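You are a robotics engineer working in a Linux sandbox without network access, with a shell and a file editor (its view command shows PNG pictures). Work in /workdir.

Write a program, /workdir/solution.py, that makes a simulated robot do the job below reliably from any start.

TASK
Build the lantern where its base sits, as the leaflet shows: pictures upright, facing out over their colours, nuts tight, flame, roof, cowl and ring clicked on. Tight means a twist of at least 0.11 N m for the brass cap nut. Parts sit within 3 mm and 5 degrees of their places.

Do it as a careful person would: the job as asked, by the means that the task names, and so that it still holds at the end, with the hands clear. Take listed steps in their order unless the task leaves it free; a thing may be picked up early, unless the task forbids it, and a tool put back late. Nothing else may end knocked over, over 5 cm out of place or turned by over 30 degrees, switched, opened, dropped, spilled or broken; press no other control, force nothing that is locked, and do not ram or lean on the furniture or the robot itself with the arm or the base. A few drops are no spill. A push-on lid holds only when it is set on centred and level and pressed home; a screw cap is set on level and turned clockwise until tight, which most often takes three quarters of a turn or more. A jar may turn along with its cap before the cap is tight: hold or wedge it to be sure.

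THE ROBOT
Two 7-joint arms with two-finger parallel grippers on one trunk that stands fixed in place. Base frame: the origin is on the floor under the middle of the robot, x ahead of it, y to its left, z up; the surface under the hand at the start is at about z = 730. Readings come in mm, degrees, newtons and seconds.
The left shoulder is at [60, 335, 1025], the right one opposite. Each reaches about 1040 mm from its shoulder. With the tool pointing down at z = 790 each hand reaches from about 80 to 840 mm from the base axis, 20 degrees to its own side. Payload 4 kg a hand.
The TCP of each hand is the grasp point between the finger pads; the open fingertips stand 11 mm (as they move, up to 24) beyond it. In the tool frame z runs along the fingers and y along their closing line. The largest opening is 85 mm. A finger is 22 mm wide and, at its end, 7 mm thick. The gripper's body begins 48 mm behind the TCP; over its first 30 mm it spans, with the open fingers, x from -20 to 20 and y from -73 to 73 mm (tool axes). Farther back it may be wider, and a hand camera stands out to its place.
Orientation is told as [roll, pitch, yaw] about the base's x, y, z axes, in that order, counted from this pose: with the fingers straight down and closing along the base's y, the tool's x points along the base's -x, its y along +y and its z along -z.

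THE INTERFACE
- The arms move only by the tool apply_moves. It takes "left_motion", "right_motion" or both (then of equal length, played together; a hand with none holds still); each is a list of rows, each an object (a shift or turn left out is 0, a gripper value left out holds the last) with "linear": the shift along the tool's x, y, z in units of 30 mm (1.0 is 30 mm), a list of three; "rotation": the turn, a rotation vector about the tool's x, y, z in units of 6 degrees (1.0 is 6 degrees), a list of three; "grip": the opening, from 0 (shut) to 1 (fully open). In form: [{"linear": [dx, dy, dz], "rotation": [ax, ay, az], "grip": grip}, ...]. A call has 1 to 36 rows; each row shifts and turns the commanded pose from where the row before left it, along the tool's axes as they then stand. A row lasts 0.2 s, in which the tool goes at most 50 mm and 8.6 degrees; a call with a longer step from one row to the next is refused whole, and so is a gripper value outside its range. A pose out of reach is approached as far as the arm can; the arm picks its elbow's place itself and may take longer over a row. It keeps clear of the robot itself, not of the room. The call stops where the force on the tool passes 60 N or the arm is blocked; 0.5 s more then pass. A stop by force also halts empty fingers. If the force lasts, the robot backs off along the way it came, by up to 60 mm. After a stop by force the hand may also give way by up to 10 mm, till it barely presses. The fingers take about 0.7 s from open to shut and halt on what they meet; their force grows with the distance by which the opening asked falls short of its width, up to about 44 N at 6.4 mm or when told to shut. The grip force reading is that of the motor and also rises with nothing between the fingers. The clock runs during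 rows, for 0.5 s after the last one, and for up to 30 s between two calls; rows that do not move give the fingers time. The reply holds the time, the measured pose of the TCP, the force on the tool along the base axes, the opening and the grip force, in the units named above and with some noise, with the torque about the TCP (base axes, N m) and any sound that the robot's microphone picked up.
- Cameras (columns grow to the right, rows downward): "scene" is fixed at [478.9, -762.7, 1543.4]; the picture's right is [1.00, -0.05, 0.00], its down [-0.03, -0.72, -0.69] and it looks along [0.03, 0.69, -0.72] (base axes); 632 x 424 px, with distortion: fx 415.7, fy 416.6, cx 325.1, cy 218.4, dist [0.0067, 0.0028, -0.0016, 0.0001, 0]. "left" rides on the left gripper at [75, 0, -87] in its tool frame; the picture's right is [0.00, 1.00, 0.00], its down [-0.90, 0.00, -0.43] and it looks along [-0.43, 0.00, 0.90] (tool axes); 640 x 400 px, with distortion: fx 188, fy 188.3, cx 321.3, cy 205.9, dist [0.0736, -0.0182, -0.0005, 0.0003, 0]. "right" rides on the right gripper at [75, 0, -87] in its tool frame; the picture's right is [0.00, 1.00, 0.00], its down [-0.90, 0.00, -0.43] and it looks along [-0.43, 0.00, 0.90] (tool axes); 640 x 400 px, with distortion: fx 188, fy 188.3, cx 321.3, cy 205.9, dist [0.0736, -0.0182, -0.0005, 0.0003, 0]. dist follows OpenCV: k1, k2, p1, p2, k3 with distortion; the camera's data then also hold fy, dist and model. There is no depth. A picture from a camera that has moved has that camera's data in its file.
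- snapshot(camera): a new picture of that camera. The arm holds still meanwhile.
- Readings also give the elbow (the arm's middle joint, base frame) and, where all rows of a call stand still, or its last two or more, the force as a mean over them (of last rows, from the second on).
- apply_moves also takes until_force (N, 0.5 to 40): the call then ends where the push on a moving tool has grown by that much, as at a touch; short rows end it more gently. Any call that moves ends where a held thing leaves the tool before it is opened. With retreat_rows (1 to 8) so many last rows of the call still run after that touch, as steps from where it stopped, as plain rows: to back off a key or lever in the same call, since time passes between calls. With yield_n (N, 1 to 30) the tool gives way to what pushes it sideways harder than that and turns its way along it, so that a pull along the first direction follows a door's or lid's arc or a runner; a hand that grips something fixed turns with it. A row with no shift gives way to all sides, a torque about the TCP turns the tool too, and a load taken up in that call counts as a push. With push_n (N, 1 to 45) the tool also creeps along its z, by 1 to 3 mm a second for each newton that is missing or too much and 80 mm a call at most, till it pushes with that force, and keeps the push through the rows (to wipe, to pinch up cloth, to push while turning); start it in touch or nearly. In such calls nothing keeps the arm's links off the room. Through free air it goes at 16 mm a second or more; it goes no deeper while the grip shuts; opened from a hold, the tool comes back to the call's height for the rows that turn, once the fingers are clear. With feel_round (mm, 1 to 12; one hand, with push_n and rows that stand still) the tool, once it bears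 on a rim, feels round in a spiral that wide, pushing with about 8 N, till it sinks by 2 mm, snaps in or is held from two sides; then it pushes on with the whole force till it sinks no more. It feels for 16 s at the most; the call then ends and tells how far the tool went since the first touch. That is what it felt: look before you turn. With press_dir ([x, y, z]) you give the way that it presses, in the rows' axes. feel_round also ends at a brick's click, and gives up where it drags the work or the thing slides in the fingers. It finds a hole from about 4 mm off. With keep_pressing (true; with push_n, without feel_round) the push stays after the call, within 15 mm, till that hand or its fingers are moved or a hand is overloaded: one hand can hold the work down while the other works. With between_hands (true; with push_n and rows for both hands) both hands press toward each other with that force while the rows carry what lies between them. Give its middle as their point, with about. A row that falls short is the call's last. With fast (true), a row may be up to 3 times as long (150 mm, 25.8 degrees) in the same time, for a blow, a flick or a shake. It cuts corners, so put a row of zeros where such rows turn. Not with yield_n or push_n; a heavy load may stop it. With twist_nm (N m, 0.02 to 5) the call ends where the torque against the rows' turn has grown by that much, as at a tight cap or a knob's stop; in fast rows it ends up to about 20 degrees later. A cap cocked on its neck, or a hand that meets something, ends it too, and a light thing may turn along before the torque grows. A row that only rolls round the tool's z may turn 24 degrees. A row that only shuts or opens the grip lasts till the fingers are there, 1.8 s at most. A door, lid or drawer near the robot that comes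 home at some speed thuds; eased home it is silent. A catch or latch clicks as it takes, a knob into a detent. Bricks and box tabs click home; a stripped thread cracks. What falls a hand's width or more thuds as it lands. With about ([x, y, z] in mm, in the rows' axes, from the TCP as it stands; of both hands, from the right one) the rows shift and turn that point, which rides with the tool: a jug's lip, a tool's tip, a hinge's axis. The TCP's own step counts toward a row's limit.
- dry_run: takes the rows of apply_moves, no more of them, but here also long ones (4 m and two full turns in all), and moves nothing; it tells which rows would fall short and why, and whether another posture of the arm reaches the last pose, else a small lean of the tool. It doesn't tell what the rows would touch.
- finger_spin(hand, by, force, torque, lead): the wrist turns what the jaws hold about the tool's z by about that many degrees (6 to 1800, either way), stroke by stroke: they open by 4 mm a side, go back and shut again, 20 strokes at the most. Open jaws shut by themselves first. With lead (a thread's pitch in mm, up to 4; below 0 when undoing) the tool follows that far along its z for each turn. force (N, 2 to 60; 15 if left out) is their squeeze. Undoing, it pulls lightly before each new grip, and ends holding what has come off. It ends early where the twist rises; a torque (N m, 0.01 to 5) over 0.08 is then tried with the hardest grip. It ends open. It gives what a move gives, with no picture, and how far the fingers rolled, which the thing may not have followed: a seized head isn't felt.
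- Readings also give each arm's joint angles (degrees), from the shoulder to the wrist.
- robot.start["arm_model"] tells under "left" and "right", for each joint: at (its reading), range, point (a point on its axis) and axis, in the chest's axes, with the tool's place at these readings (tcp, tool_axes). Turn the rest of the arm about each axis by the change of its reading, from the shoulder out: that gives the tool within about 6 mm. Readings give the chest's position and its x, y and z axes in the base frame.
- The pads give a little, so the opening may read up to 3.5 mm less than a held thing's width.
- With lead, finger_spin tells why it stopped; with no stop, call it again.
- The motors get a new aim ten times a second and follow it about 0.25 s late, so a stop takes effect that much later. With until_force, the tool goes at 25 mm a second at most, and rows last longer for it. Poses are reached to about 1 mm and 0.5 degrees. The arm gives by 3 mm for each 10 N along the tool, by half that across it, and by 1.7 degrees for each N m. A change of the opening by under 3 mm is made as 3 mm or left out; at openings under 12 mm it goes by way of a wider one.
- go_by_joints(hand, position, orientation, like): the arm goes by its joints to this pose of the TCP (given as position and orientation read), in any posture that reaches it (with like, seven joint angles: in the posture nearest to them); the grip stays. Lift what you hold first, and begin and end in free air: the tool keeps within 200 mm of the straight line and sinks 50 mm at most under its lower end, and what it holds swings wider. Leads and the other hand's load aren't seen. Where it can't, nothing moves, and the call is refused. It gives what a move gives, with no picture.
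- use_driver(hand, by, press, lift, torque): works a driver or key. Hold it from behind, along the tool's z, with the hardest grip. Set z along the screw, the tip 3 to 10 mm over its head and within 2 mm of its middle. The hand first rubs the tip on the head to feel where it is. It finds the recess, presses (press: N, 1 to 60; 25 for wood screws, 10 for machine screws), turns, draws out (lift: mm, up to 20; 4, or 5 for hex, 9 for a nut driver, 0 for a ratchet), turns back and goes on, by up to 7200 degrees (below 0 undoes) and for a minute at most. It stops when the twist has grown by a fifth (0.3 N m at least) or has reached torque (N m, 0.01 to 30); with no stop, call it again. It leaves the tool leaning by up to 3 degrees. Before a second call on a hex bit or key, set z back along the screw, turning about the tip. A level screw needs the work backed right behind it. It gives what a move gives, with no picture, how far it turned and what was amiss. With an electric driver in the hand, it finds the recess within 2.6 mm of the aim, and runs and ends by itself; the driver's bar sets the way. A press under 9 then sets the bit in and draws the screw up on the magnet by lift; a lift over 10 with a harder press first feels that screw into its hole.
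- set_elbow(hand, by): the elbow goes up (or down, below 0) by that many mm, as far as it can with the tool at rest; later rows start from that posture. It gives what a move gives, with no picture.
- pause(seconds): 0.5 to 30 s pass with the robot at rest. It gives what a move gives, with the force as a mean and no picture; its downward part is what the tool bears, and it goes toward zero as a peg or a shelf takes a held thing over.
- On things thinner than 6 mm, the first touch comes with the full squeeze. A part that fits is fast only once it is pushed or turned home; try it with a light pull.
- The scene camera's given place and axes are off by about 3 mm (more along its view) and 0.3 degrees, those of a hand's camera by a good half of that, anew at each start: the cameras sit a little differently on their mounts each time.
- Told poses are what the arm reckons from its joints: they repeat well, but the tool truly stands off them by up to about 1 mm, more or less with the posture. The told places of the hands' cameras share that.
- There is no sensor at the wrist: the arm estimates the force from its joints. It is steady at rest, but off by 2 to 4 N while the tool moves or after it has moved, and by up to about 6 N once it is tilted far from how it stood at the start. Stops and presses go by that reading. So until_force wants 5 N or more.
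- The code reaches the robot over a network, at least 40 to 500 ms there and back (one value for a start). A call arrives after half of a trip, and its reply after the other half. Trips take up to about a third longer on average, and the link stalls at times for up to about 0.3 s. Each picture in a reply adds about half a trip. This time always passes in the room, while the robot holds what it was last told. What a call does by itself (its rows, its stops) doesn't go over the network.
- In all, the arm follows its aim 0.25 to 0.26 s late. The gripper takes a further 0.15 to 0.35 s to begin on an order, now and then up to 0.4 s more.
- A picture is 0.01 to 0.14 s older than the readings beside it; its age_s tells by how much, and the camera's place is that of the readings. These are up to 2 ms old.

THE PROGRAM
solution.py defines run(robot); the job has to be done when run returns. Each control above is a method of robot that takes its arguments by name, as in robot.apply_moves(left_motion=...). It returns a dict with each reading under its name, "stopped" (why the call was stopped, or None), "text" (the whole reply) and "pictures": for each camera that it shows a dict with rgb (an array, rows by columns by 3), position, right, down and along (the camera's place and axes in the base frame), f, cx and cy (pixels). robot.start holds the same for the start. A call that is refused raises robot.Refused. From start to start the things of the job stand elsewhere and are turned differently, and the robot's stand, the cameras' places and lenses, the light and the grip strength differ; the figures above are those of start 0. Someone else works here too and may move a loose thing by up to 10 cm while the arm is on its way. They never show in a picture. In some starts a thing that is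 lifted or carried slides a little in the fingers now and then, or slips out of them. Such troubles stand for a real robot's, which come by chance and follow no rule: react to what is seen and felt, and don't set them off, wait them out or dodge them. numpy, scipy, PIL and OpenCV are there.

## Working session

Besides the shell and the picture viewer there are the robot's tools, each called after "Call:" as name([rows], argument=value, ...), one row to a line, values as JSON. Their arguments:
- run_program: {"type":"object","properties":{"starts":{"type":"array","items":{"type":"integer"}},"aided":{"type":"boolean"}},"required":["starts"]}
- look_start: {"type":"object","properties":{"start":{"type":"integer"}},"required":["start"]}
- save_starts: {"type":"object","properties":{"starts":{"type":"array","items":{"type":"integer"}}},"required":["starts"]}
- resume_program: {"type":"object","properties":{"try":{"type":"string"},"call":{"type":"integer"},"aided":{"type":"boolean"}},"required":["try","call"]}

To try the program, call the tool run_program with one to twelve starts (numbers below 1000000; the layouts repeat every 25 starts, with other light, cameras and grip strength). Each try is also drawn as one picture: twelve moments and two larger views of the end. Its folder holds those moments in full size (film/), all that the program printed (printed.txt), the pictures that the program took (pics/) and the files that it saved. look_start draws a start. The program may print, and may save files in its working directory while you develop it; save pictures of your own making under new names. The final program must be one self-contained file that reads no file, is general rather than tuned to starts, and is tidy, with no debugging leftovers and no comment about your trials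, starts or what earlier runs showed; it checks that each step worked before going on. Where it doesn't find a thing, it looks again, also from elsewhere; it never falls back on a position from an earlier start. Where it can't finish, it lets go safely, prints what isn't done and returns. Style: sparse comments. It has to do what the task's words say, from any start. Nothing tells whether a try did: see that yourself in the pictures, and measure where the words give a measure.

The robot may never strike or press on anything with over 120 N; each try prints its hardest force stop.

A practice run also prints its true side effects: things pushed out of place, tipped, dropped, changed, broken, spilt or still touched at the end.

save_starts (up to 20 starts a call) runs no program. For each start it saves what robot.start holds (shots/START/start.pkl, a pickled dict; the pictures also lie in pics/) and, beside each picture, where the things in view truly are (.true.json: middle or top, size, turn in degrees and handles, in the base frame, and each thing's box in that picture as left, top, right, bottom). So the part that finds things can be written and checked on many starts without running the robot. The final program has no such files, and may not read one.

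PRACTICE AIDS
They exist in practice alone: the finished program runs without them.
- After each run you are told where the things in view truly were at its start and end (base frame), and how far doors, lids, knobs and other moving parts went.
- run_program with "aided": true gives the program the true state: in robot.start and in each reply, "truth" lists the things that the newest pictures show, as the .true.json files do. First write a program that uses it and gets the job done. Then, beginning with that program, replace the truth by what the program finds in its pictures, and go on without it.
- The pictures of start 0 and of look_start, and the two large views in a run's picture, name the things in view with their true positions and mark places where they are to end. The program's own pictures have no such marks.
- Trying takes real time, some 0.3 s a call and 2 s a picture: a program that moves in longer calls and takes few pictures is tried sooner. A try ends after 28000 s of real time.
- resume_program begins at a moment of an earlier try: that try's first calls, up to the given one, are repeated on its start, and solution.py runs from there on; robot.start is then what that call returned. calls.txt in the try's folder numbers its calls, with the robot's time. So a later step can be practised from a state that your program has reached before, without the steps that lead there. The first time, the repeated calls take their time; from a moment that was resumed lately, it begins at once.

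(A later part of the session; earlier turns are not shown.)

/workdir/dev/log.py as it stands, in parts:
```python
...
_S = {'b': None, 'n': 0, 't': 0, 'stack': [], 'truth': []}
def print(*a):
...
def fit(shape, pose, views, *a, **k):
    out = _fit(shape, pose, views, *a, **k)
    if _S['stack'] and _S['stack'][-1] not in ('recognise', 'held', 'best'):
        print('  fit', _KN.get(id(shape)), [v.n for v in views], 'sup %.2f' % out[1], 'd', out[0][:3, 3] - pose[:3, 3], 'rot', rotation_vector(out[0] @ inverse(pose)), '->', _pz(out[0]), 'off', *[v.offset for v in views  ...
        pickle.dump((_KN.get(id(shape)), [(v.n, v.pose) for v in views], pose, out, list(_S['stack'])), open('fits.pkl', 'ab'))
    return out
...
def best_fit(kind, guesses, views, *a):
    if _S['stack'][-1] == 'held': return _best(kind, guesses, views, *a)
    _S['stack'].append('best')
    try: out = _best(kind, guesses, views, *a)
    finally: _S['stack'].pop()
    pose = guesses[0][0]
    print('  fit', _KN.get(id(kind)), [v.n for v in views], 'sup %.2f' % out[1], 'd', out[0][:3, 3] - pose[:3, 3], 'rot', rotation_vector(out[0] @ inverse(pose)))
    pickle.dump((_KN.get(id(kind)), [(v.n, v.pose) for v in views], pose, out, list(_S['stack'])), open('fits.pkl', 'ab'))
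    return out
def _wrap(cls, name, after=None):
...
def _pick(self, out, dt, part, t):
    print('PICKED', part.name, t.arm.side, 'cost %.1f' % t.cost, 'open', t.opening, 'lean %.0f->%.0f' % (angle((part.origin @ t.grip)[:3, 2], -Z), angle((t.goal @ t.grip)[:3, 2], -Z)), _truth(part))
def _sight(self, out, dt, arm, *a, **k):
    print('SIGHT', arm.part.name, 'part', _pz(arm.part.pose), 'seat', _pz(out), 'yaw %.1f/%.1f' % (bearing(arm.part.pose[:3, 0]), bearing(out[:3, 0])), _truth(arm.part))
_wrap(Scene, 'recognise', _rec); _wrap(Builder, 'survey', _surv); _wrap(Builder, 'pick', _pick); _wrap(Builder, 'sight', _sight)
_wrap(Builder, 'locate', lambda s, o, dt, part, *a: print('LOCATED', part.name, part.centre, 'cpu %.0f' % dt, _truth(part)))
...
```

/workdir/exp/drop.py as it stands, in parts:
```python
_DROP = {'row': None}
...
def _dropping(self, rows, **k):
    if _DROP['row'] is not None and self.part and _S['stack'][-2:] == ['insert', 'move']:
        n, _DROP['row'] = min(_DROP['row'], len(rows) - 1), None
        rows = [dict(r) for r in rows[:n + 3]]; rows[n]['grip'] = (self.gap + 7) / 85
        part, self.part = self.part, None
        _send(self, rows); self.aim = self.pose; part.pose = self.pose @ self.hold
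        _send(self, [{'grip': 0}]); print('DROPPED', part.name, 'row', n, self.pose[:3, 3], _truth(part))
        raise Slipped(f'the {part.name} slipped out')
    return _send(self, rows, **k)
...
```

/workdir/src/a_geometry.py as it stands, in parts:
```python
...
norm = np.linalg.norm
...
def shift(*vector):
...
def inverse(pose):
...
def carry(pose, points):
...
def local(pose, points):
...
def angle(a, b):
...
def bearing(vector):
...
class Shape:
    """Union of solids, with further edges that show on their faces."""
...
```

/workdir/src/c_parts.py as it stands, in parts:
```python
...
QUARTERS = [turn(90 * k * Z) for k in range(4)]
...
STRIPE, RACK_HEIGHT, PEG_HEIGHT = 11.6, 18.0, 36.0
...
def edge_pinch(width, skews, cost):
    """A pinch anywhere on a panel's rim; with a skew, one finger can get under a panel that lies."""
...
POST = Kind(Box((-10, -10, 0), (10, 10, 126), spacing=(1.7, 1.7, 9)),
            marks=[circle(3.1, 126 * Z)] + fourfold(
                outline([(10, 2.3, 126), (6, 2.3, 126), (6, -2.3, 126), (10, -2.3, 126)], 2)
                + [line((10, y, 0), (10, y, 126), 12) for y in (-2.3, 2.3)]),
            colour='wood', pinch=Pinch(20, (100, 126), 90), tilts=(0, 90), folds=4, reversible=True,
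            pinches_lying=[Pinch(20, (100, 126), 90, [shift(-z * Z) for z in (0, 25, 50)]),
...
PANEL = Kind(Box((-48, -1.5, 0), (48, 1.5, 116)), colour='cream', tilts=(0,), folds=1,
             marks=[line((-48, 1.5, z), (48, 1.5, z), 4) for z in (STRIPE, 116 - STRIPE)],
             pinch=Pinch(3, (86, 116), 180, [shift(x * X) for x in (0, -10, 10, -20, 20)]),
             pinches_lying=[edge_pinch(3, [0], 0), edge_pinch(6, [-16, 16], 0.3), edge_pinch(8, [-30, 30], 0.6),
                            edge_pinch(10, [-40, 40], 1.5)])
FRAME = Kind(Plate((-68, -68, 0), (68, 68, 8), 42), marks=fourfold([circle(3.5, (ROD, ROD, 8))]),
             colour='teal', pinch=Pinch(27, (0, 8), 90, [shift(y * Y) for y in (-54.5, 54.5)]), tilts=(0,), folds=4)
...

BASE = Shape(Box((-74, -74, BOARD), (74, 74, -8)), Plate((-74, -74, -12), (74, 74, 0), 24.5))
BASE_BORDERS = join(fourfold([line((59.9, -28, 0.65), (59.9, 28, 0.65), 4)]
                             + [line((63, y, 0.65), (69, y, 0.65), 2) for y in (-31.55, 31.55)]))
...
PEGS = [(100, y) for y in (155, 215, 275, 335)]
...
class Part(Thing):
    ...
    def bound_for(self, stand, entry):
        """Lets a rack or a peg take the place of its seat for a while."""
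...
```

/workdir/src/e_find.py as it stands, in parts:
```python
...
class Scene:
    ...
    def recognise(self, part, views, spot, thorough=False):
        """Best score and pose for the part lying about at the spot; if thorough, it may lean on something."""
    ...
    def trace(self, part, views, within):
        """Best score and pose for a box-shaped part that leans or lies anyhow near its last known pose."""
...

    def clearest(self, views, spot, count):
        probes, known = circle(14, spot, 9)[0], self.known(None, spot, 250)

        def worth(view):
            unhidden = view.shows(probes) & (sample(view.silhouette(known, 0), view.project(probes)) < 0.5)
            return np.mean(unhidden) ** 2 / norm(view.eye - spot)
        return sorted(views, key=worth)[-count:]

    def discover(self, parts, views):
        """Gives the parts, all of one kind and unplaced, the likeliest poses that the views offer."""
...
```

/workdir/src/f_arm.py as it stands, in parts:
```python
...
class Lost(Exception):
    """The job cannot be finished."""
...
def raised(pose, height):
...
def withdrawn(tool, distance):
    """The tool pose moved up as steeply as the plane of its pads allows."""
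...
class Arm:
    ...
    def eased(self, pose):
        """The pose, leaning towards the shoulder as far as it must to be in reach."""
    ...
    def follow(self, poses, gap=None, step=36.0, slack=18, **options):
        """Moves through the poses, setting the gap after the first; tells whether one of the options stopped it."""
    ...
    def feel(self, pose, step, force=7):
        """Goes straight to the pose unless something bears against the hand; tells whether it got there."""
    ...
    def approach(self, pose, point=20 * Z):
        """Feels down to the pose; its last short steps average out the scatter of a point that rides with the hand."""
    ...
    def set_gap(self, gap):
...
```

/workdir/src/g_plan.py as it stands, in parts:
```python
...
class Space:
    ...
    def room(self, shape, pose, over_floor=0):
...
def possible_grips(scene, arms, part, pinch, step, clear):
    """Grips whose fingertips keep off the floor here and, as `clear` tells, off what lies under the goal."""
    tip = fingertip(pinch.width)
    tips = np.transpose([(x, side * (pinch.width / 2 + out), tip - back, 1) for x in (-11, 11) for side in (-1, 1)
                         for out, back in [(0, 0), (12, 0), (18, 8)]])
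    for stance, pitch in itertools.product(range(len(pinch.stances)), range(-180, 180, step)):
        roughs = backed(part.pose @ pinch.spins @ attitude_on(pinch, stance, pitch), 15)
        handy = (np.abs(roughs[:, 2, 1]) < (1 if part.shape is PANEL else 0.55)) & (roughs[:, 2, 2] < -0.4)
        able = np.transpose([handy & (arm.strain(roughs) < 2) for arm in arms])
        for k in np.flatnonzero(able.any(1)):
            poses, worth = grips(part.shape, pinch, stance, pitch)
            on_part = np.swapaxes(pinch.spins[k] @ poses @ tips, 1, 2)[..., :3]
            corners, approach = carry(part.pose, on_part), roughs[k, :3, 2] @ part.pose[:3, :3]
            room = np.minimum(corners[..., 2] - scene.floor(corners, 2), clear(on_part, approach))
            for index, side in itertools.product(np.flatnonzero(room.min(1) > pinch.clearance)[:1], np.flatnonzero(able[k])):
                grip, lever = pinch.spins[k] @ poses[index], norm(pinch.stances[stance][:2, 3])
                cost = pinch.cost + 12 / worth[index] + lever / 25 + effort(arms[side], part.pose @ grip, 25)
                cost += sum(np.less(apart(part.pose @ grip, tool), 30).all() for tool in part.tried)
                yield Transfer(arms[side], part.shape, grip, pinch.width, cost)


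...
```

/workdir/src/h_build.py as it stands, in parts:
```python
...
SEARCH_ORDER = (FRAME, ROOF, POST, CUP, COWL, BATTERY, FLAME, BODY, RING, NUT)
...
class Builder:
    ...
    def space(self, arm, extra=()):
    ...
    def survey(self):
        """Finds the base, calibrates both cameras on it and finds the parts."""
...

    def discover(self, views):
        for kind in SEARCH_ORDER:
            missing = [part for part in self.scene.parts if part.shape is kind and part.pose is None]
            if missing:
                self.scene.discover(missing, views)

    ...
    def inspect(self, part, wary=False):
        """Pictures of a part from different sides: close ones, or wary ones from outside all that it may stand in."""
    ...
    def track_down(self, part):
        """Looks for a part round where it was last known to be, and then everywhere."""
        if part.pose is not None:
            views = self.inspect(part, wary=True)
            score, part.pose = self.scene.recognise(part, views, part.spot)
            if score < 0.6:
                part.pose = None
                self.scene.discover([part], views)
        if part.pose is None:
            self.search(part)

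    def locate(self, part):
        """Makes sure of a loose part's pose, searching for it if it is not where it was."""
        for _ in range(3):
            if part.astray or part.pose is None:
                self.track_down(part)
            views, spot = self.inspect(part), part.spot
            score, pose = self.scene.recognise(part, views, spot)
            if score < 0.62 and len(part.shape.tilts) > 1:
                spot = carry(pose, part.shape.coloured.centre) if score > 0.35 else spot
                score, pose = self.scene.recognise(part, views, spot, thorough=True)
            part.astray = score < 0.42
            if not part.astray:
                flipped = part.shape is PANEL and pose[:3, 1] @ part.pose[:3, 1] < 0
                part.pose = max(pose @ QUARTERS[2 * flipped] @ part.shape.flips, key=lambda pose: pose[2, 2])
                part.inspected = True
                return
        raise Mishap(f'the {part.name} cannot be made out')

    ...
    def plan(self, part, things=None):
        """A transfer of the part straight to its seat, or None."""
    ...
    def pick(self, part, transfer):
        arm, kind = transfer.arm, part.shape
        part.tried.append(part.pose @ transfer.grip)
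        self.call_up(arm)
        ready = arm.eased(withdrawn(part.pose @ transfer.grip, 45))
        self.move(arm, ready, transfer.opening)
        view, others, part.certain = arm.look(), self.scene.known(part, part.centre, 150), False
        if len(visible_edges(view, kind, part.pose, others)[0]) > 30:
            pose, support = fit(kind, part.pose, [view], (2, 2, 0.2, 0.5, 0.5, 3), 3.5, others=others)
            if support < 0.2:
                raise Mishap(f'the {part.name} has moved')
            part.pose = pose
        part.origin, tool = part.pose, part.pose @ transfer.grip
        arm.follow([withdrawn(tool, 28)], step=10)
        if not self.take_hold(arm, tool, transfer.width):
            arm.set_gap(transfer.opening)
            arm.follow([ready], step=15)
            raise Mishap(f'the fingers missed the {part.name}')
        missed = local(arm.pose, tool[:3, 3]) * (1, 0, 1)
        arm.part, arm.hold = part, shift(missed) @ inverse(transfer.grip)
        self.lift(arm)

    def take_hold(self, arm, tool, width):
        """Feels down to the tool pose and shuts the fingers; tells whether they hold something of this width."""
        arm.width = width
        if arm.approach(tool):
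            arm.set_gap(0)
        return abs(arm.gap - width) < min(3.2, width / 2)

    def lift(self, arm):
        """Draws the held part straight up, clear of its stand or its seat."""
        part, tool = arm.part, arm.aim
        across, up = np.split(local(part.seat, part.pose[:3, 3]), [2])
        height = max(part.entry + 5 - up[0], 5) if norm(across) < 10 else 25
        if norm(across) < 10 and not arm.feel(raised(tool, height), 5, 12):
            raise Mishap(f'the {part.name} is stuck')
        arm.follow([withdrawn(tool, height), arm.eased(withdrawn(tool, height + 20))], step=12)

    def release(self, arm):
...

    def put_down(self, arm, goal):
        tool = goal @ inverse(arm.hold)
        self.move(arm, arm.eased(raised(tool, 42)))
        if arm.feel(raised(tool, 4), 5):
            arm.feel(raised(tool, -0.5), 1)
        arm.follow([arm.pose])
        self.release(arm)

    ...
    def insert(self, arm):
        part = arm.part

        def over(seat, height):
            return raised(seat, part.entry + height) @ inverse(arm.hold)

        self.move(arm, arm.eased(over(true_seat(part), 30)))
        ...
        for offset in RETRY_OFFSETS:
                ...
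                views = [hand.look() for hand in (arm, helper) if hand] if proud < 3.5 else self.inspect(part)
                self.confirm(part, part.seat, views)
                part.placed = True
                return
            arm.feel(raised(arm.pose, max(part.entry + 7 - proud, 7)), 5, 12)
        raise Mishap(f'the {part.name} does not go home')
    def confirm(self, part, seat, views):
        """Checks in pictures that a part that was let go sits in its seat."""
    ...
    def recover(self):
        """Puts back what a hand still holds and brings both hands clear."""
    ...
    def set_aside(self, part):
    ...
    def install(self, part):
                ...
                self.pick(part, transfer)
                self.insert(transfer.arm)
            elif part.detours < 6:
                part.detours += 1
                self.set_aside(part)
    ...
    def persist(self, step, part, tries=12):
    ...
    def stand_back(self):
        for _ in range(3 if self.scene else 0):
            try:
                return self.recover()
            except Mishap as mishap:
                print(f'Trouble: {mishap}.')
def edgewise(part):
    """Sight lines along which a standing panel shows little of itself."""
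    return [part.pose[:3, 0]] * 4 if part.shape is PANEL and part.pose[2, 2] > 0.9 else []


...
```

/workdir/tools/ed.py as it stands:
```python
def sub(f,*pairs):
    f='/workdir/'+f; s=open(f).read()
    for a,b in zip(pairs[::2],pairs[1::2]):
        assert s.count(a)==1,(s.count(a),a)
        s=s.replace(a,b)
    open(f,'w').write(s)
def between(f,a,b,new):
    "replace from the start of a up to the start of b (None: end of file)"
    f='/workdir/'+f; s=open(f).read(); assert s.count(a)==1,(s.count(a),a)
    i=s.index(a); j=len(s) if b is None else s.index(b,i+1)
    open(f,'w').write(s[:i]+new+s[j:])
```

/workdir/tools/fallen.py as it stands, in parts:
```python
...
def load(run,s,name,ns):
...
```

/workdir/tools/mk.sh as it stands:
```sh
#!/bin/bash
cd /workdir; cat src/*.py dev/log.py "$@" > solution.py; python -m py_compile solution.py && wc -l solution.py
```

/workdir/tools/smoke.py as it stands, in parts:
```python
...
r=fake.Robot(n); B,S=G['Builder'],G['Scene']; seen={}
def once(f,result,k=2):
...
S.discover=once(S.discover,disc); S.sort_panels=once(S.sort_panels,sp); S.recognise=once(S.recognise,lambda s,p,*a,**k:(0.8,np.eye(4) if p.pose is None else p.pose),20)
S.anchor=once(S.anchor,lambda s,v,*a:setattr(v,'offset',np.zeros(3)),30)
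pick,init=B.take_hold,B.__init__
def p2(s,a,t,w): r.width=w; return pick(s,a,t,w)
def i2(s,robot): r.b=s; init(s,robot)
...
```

```bash
cd /workdir && python - <<'E'
import sys; sys.path.insert(0,'tools')
from ed import *
sub('src/c_parts.py','edge_pinch(6, [-16, 16], 0.3), edge_pinch(8, [-30, 30], 0.6)','edge_pinch(6, [-16, 16], 0.8), edge_pinch(8, [-30, 30], 1.6)','[-40, 40], 1.5','[-40, 40], 3')
sub('src/g_plan.py','''                grip, lever = pinch.spins[k] @ poses[index], norm(pinch.stances[stance][:2, 3])
''','''                grip, lever = pinch.spins[k] @ poses[index], min(norm(pinch.stances[stance][:2, 3]), 20)
''')
sub('src/h_build.py','''            score, part.pose = self.scene.recognise(part, views, part.spot)
            if score < 0.6:
                part.pose = None
                self.scene.discover([part], views)
''','''            score, pose = self.scene.trace(part, views, 190) if part.shape in BOXES else (0, None)
            if score < 0.47 and part.shape is not PANEL:
                score, pose = self.scene.recognise(part, views, part.spot)
                part.pose = pose if score > 0.6 else None
                self.discover(views, [part.shape])
            else:
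                part.pose = pose
''','''    def discover(self, views):
        for kind in SEARCH_ORDER:
''','''    def discover(self, views, kinds=SEARCH_ORDER):
        for kind in kinds:
''','''            views, spot = self.inspect(part), part.spot
            score, pose = self.scene.recognise(part, views, spot)
            if score < 0.62 and len(part.shape.tilts) > 1:
                spot = carry(pose, part.shape.coloured.centre) if score > 0.35 else spot
                score, pose = self.scene.recognise(part, views, spot, thorough=True)
            part.astray = score < 0.42
            if not part.astray:
                flipped = part.shape is PANEL and pose[:3, 1] @ part.pose[:3, 1] < 0
                part.pose = max(pose @ QUARTERS[2 * flipped] @ part.shape.flips, key=lambda pose: pose[2, 2])
''','''            score, pose = self.scene.examine(part, self.inspect(part))
            part.astray = score < 0.42
            if not part.astray:
                part.pose = max(pose @ part.shape.flips, key=lambda pose: pose[2, 2])
''','''        if not self.take_hold(arm, tool, transfer.width):
''','''        if not self.take_hold(arm, tool, transfer.thickness, transfer.width - transfer.thickness):
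''','''shift(missed) @ inverse(transfer.grip)''','''shift(missed) @ inverse(transfer.lifted)''',
'''    def take_hold(self, arm, tool, width):
        """Feels down to the tool pose and shuts the fingers; tells whether they hold something of this width."""
        arm.width = width
        if arm.approach(tool):
            arm.set_gap(0)
        return abs(arm.gap - width) < min(3.2, width / 2)
''','''    def take_hold(self, arm, tool, width, skew=0):
        """Feels down to the tool pose and shuts the fingers; tells whether they hold something of this width."""
        arm.width = width
        if not arm.approach(tool):
            return False
        arm.set_gap(0)
        return abs(arm.gap - width - skew) < min(3.2, width / 2) + skew
''','''        arm.follow([withdrawn(tool, height), arm.eased(withdrawn(tool, height + 20))], step=12)
''','''        way, space = [withdrawn(tool, height), arm.eased(withdrawn(tool, height + 20))], self.space(arm)
        while len(way) < 8 and space.room(part.shape, way[-1] @ arm.hold) < 1:
            way.append(arm.eased(raised(way[-1], 15)))
        arm.follow(way, step=12)
''','''    def put_down(self, arm, goal):
        tool = goal @ inverse(arm.hold)
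''','''    def put_down(self, arm, goal):
        part, tool = arm.part, goal @ inverse(arm.hold)
        if part.shape is PANEL or norm(local(self.scene.site, goal[:3, 3])[:2] - PEGS, axis=1).min() < 3:
            part.origin = goal
            with part.bound_for(goal, RACK_HEIGHT if part.shape is PANEL else PEG_HEIGHT):
                return self.insert(arm)
''','''                self.confirm(part, part.seat, views)
                part.placed = True
                return
''','''                return self.confirm(part, part.seat, views)
''','''                self.insert(transfer.arm)
''','''                self.insert(transfer.arm)
                part.placed = True
''','''    return [part.pose[:3, 0]] * 4 if part.shape is PANEL and part.pose[2, 2] > 0.9 else []
''','''    return [np.cross(part.pose[:3, 1], Z)] * 4 if part.shape is PANEL and abs(part.pose[2, 1]) < 0.4 else []
''')
sub('src/e_find.py','''    def clearest(self, views, spot, count):
''','''    def examine(self, part, views):
        """Best score and pose for a part near its last known pose, with as much effort as that takes."""
        score, pose = (0, None) if part.shape is PANEL else self.recognise(part, views, part.spot)
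        if score > 0.62:
            return score, pose
        if part.shape in BOXES:
            return max((score - 0.12, pose), self.trace(part, views, 60), key=lambda result: result[0])
        return self.recognise(part, views, carry(pose, part.shape.coloured.centre) if score > 0.35 else part.spot, True)

    def clearest(self, views, spot, count):
''')
sub('src/c_parts.py','''
BASE = Shape(''','''BOXES = (POST, PANEL, FRAME)

BASE = Shape(''')
E
grep -h "recognise post\|recognise top" runs/01[678]*/log.txt runs/021*/log.txt | grep -v thorough | sed -E 's/.*recognise (post|top).*score ([0-9.]+).*/\1 \2/' | sort | uniq -c | awk '{printf "%s:%s×%s ", $2,$3,$1}'
```

```text
post:0.12×2 post:0.14×2 post:0.15×3 post:0.16×1 post:0.18×3 post:0.19×4 post:0.20×2 post:0.21×10 post:0.22×4 post:0.23×9 post:0.24×7 post:0.25×14 post:0.26×13 post:0.27×18 post:0.28×17 post:0.29×11 post:0.30×11 post:0.31×13 post:0.32×8 post:0.33×7 post:0.34×10 post:0.35×18 post:0.36×12 post:0.37×9 post:0.38×10 post:0.39×7 post:0.40×13 post:0.41×9 post:0.42×6 post:0.43×5 post:0.44×6 post:0.45×12 post:0.46×10 post:0.47×3 post:0.48×4 post:0.49×4 post:0.50×6 post:0.51×4 post:0.53×2 post:0.54×2 post:0.55×2 post:0.56×1 post:0.57×4 post:0.58×1 post:0.59×3 post:0.60×4 post:0.61×1 post:0.62×4 post:0.63×4 post:0.64×3 post:0.65×3 post:0.66×4 post:0.67×6 post:0.68×2 post:0.69×1 post:0.70×1 post:0.71×3 post:0.72×3 post:0.73×4 post:0.74×4 post:0.75×4 post:0.76×1 post:0.77×3 post:0.78×2 post:0.86×1 top:0.16×3 top:0.17×9 top:0.18×12 top:0.19×9 top:0.20×10 top:0.21×8 top:0.22×1 top:0.23×2 top:0.24×1 top:0.25×3 top:0.26×5 top:0.27×3 top:0.28×8 top:0.29×17 top:0.30×17 top:0.31×16 top:0.32×5 top:0.33×2 top:0.34×5 top:0.35×2 top:0.36×1 top:0.37×1 top:0.38×2 top:0.39×2 top:0.40×2 top:0.41×1 top:0.42×1 top:0.44×1 top:0.45×1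 top:0.48×3 top:0.49×1 top:0.53×1 top:0.54×1 top:0.60×1 top:0.63×1 top:0.64×1 top:0.65×1 top:0.67×1 top:0.68×1 top:0.74×1 top:0.79×1 top:0.84×1 
```

```bash
cd /workdir && python - <<'E'
import sys; sys.path.insert(0,'tools')
from ed import *
sub('src/h_build.py','''        for _ in range(3 if self.scene else 0):
            try:
                return self.recover()
''','''        """Ends with both hands empty and clear; a part that cannot be put back is set down where it is."""
        for attempt in range(4 if self.scene else 0):
            try:
                for arm in self.arms:
                    if arm.part and attempt > 1:
                        arm.feel(raised(arm.aim, -300), 5)
                        self.release(arm)
                return self.recover()
''')
sub('exp/drop.py',"""_S['stack'][-2:] == ['insert', 'move']""","""_S['stack'][-2:] in (['insert', 'move'], ['put_down', 'move'])""")
E
cat > exp/x22.py <<'E'

def _exp(self):
    global LIMIT, TRIES, GO_ON, REAL
    LIMIT, TRIES, GO_ON, REAL = 2600, 4, 9, 2400
    rs = np.random.RandomState(_START)
    self.survey(); P = self.scene.parts
    if _START % 3:
        for i, p in enumerate(P[4:12]):
            if i >= 4 or i == _START % 4: _DROP['row'] = rs.randint(0, 9)
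            self.persist(self.install, p)
            if not p.done and p.shape is POST: return
        return
    def fetch(p):
        for _ in range(7):
            if not p.certain: self.locate(p)
            if t := self.plan(p):
                self.pick(p, t)
                if _DROP['row'] is not None: self.insert(t.arm)
                self.put_down(t.arm, p.origin); print('DONE', p.name); return
            p.detours += 1; self.set_aside(p)
        raise Lost('no grip')
    for i in [0, 1, 2, 3, 17, 18, 19, 12, 13]:
        _DROP['row'] = rs.randint(0, 9)
        self.persist(fetch, P[i])
Builder.build = _exp
E
tools/mk.sh && OMP_NUM_THREADS=1 python tools/smoke.py 8; tools/mk.sh exp/drop.py exp/x22.py && cat tools/fake.py | head -60
```

```text
2219 solution.py
 122.5 GAVE UP candle cup Traceback (most recent call last):
  File "/workdir/solution.py", line 2198, in _go_on
    return _persist(self, step, part, TRIES)
  File "/workdir/solution.py", line 2027, in persist
    return step(part)
  File "/workdir/solution.py", line 2165, in g
    out = f(self, *a, **k)
  File "/workdir/solution.py", line 2008, in install
    self.pick(part, transfer)
    ~~~~~~~~~^^^^^^^^^^^^^^^^
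  File "/workdir/solution.py", line 2165, in g
    out = f(self, *a, **k)
  File "/workdir/solution.py", line 1803, in pick
--
 152.5 GAVE UP candle body Traceback (most recent call last):
  File "/workdir/solution.py", line 2198, in _go_on
    return _persist(self, step, part, TRIES)
  File "/workdir/solution.py", line 2027, in persist
    return step(part)
  File "/workdir/solution.py", line 2165, in g
    out = f(self, *a, **k)
  File "/workdir/solution.py", line 2013, in install
    self.set_aside(part)
    ~~~~~~~~~~~~~~^^^^^^
  File "/workdir/solution.py", line 2165, in g
    out = f(self, *a, **k)
  File "/workdir/solution.py", line 1979, in set_aside
0
GAVE UP candle cup
GAVE UP candle body
GUARD
sim 152 calls 33 pics 28
2257 solution.py
"""Kinematic dry run of the whole builder with perception replaced by stored poses."""
import sys,time; sys.path.insert(0,'/workdir/tools')
import dev
from dev import *
cv2.setNumThreads(1)
class Robot:
    class Refused(Exception): pass
    def __init__(s,n):
        s.start=start(n); s.T={h:rpy(s.start[h+'_position'],s.start[h+'_orientation']) for h in('left','right')}; s.g={'left':85,'right':85}; s.t=0; s.n=0; s.pics=0; s.width=0; s.twists=0
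    def reply(s,stopped=None,text=''):
        r={'stopped':stopped,'text':text,'time':s.t}; s.n+=1; s.t+=0.3
        for h,T in s.T.items():
            r[h+'_position']=list(T[:3,3]); r[h+'_orientation']=list(Rotation.from_matrix((T@DOWN)[:3,:3]).as_euler('xyz',degrees=True)); r[h+'_finger_gap']=s.g[h]
            r[h+'_contact_force']=[0,0,0]; r[h+'_moment']=[0,0,0]; r[h+'_grasp_force']=0; r[h+'_joint angles']=[1]*7; r[h+'_elbow']=[0,0,1400]
        return r
    def apply_moves(s,**k):
        for h in s.T:
            for row in k.get(h+'_motion',[]):
                l=np.array(row.get('linear',[0,0,0]))*30; a=np.array(row.get('rotation',[0,0,0]))*6; f=3 if k.get('fast') else 1
                assert norm(l)<=50*f and norm(a)<=8.6*f,(l,a)
                s.T[h]=s.T[h]@shift(l)@turn(a); s.t+=max(0.2,norm(l)/25*('until_force' in k))
                if 'grip' in row: s.g[h]=max(row['grip']*85,s.width); s.t+=0.5
                arm=[a for a in s.b.arms if a.side==h][0]
                if arm.strain(s.T[h])>3: print('   strain',h,np.round(arm.posture(s.T[h])))
        s.t+=0.5
        return s.reply(text='heard: snap' if sys._getframe(4).f_code.co_name=='bear_down' or sys._getframe(5).f_code.co_name=='bear_down' else '')
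    def go_by_joints(s,hand,position,orientation,like): s.T[hand]=rpy(position,orientation); s.t+=8; return s.reply()
    def dry_run(s,**k): assert len(list(k.values())[0])<=36; return {'text':'every row is in reach'}
    def pause(s,seconds): s.t+=seconds; return s.reply()
    def finger_spin(s,hand,**k): s.t+=10; s.g[hand]=28; return s.reply(text='the twist at the wrist rose to the torque asked for')
    def snapshot(s,camera):
        p=dict(s.start['pictures'][camera]); T=s.T[camera]; s.pics+=1
        p['position']=carry(T,CAMERA_AT); R=T[:3,:3]; p['right']=R@Y; p['down']=R@[-.9026,0,-.4305]; p['along']=R@[-.4305,0,.9026]
        return {'pictures':{camera:p},'text':'','stopped':None}
def go(n,only=None):
    poses=pickle.load(open(f'/workdir/tools/found{n}.pkl','rb')); site=shift(660,-25+Y0.get(n,0),759)
    r=Robot(n); b=r.b=Builder(r)
    dev.find_base=lambda *a: site
    dev.calibrate=lambda *a:(np.eye(4),site,0.8)
    dev.fit=lambda shape,pose,*a,**k:(pose,0.8)
    def disc(self,parts,views):
        for p in parts:
            p.pose=poses[self.parts.index(p)]
            if p.pose is None: p.pose=self.laid(p.shape,turn(p.shape.tilts[1]*X),carry(site,(-150,-450,0)))
    def sp(self,views):
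        for p,rack in zip([p for p in self.parts if p.mark],[RACKS[i] for i in (2,1,0,3)]): p.pose=site@rack; p.certain=True
        return True
    dev.fit_held=lambda shape,pose,*a:pose
    Scene.discover=disc; Scene.sort_panels=sp; Scene.recognise=lambda self,part,*a,**k:(0.8,part.pose); Scene.anchor=lambda *a:None
    def wrap(name):
        f=getattr(Builder,name)
        def g(*a,**k):
            t0=time.time()
            if name=='take_hold': r.width=a[2]
            if name=='pick':
                part,t=a[:2]; r.width=t.width; T=part.pose@t.grip; E=t.goal@t.grip
                print('%5.0fs %-12s at %s tilt %3.0f | %-5s cost %.1f open %d lean %2.0f->%2.0f post %s -> %s grip %s%s'%(r.t,part.name,np.round(part.centre),angle(part.pose[:3,2],Z),t.arm.side,t.cost,t.opening,angle(T[:3,2],-Z),angle(E[:3,2],-Z),np.round(t.arm.posture(T)),np.round(t.arm.posture(E)),np.round(t.grip[:3,3]),'' if apart(t.goal,part.seat)[0]<1 else ' DETOUR %s'%np.round(t.goal[:3,3])),flush=True)
            out=f(b,*a,**k)
            if time.time()-t0>8: print('      slow',name,int(time.time()-t0))
            if name=='post_helper' and out is None: print('      no helper')
```

```bash
cd /workdir && python - <<'E'
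import sys; sys.path.insert(0,'tools')
from ed import *
sub('tools/smoke.py','def p2(s,a,t,w): r.width=w; return pick(s,a,t,w)','def p2(s,a,t,w,*k): r.width=w; return pick(s,a,t,w,*k)',
'S.anchor=once','''O=list(pickle.load(open('/workdir/tools/lean_b.pkl','rb')).values())
S.trace=once(S.trace,lambda s,p,v,w:(0.8,fake.shift(0,fake.Y0.get(n,0),0)@O[6+seen[TR]%2] if w>100 and p.mark else p.pose)) if (TR:=S.trace) else 0
S.anchor=once''')
sub('dev/log.py',"""not in ('recognise', 'held', 'best')""","""not in ('recognise', 'held', 'best', 'trace')""","""if _S['stack'][-1] == 'held': return""","""if _S['stack'][-1] in ('held', 'trace'): return""",
"""_wrap(Scene, 'recognise', _rec);""","""_wrap(Scene, 'trace', lambda s, o, dt, part, views, w: print('  trace', part.name, [v.n for v in views], w, 'score %.2f' % o[0], carry(o[1], part.shape.centre), 'tilt %.0f yaw %.0f normal %.0f' % (angle(o[1][:3, 2], Z), bearing(-o[1][:3, 0]), angle(o[1][:3, 1], Z)), 'cpu %.0f' % dt))
_wrap(Scene, 'recognise', _rec);""","""'open', t.opening,""","""'width', t.width, 'open', t.opening,""")
E
tools/mk.sh && OMP_NUM_THREADS=1 python tools/smoke.py 8; tools/mk.sh exp/drop.py exp/x22.py; (OMP_NUM_THREADS=1 timeout 400 python tools/smoke.py 8 > /tmp/a.txt 2>&1 & OMP_NUM_THREADS=1 timeout 400 python tools/smoke.py 9 > /tmp/b.txt 2>&1; wait); grep -v "^ *[0-9.]* *[lr] \|look" /tmp/a.txt | tail -12 | cut -c1-150; tail -3 /tmp/b.txt; grep -c Traceback /tmp/smoke_start[89]/log.txt
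```

```text
2220 solution.py
20
   strain right [410.  12. -52.]
   strain right [424.   7. -76.]
   strain right [438.   4.  41.]
   strain right [453.   7. -14.]
   strain right [469.  12. -35.]
   strain right [299.  12.  68.]
   strain right [312.  10. -56.]
sim 1578 calls 599 pics 169
2258 solution.py
 389.5 Trouble: the flower panel slipped out.
 405.0   trace flower panel [49, 50, 51] 190 score 0.80 [689.4  58.1 780.2] tilt 90 yaw -180 normal 112 cpu 17
--
 557.2 Trouble: the wave panel slipped out.
cut: write error: Broken pipe
8
   strain right [410.  12. -52.]
   strain right [424.   7. -76.]
   strain right [438.   4.  41.]
   strain right [453.   7. -14.]
   strain right [469.  12. -35.]
sim 1203 calls 418 pics 143
GAVE UP top frame
GAVE UP cap nut
sim 1045 calls 366 pics 129
/tmp/smoke_start8/log.txt:0
/tmp/smoke_start9/log.txt:0
```

```bash
cd /workdir && grep -E "Trouble|GAVE|PICKED|DONE" /tmp/smoke_start9/log.txt | tail -14 | cut -c1-120; grep -E "Trouble|GAVE|PICKED|DONE|LOWERED" /tmp/smoke_start8/log.txt | sed -n 14,26p | cut -c1-120
```

```text
 845.1 DONE ring
 863.9 PICKED top frame right cost 2.5 width 27 open 45 lean 9->9 
 868.9 Trouble: the top frame slipped out.
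 914.7 PICKED top frame right cost 3.3 width 27 open 45 lean 27->27 
 914.7 Trouble: the right hand has no clear way.
 916.5 Trouble: the right hand has no clear way.
 918.3 Trouble: the right hand has no clear way.
 918.3 GAVE UP top frame the top frame could not be fitted
 956.0 PICKED cap nut right cost 3.2 width 20.8 open 38.8 lean 35->36 
 959.6 Trouble: the cap nut slipped out.
1000.4 Trouble: the left hand has no clear way.
1022.9 Trouble: the left hand has no clear way.
1045.4 Trouble: the left hand has no clear way.
1045.4 GAVE UP cap nut the cap nut could not be fitted
 365.9 DONE post real 33 
 385.3 PICKED flower panel left cost 1.3 width 3 open 21 lean 18->18 
 389.5 Trouble: the flower panel slipped out.
 434.9 PICKED flower panel left cost 7.1 width 8 open 26 lean 65->43 
 459.0 LOWERED flower panel proud -14.0 
 501.2 PICKED flower panel left cost 1.3 width 3 open 21 lean 18->18 
 530.9 LOWERED flower panel proud -14.0 
 534.2 DONE flower panel real 66 
 553.6 PICKED wave panel left cost 2.9 width 3 open 21 lean 36->36 
 557.2 Trouble: the wave panel slipped out.
 621.0 PICKED wave panel left cost 9.8 width 10 open 28 lean 51->40 
 651.7 LOWERED wave panel proud -14.0 
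 684.7 PICKED wave panel left cost 3.1 width 3 open 21 lean 27->63 
```

```bash
cd /workdir && awk '$1>868 && $1<920' /tmp/smoke_start9/log.txt | sed -E 's/ F \[.*//; s/  +/ /g' | cut -c1-150 | tail -22
```

```text
 896.8 r inspect 14 [679.8 -79.1 858. ] [ 0. 0. -90.]
 896.8 look 111 r locate/inspect
 899.3 r inspect 6 [ 679.8 -145.8 872.1] [ 0. 0. -90.]
 899.3 look 112 r locate/inspect
 899.3 LOCATED top frame [679.8 -77.6 763. ] cpu 14 
 902.4 r move 9 [734.3 -82.4 820.5] [ 0. 27. -90.]
 902.4 look 113 r pick
 902.4 fit FRAME [113] sup 0.80 d [0. 0. 0.] rot [0. 0. 0.] -> [679.8 -77.6 759. ] t0.0@-88 off
 903.6 r pick 2 [734.3 -82.4 803.5] [ 0. 27. -90.]
 905.4 r pick 5 {'until_force': 7} [734.3 -82.4 780. ] [ 0. 27. -90.]
 906.6 r pick 2 [734.3 -82.4 778.5] [ 0. 27. -90.]
 907.8 r pick 2 [734.3 -82.4 777. ] [ 0. 27. -90.]
 909.0 r pick 2 [734.3 -82.4 775.5] [ 0. 27. -90.]
 910.5 r pick 1 [734.3 -82.4 775.5] [ 0. 27. -90.]
 914.7 r lift 17 [734.3 -82.4 910.5] [ 0. 27. -90.]
 914.7 PICKED top frame right cost 3.3 width 27 open 45 lean 27->27 
 914.7 Trouble: the right hand has no clear way.
 916.5 r lift 5 [734.3 -82.4 955.5] [ 0. 27. -90.]
 916.5 Trouble: the right hand has no clear way.
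 918.3 r lift 5 [ 734.3 -82.4 1000.5] [ 0. 27. -90.]
 918.3 Trouble: the right hand has no clear way.
 918.3 GAVE UP top frame the top frame could not be fitted
```

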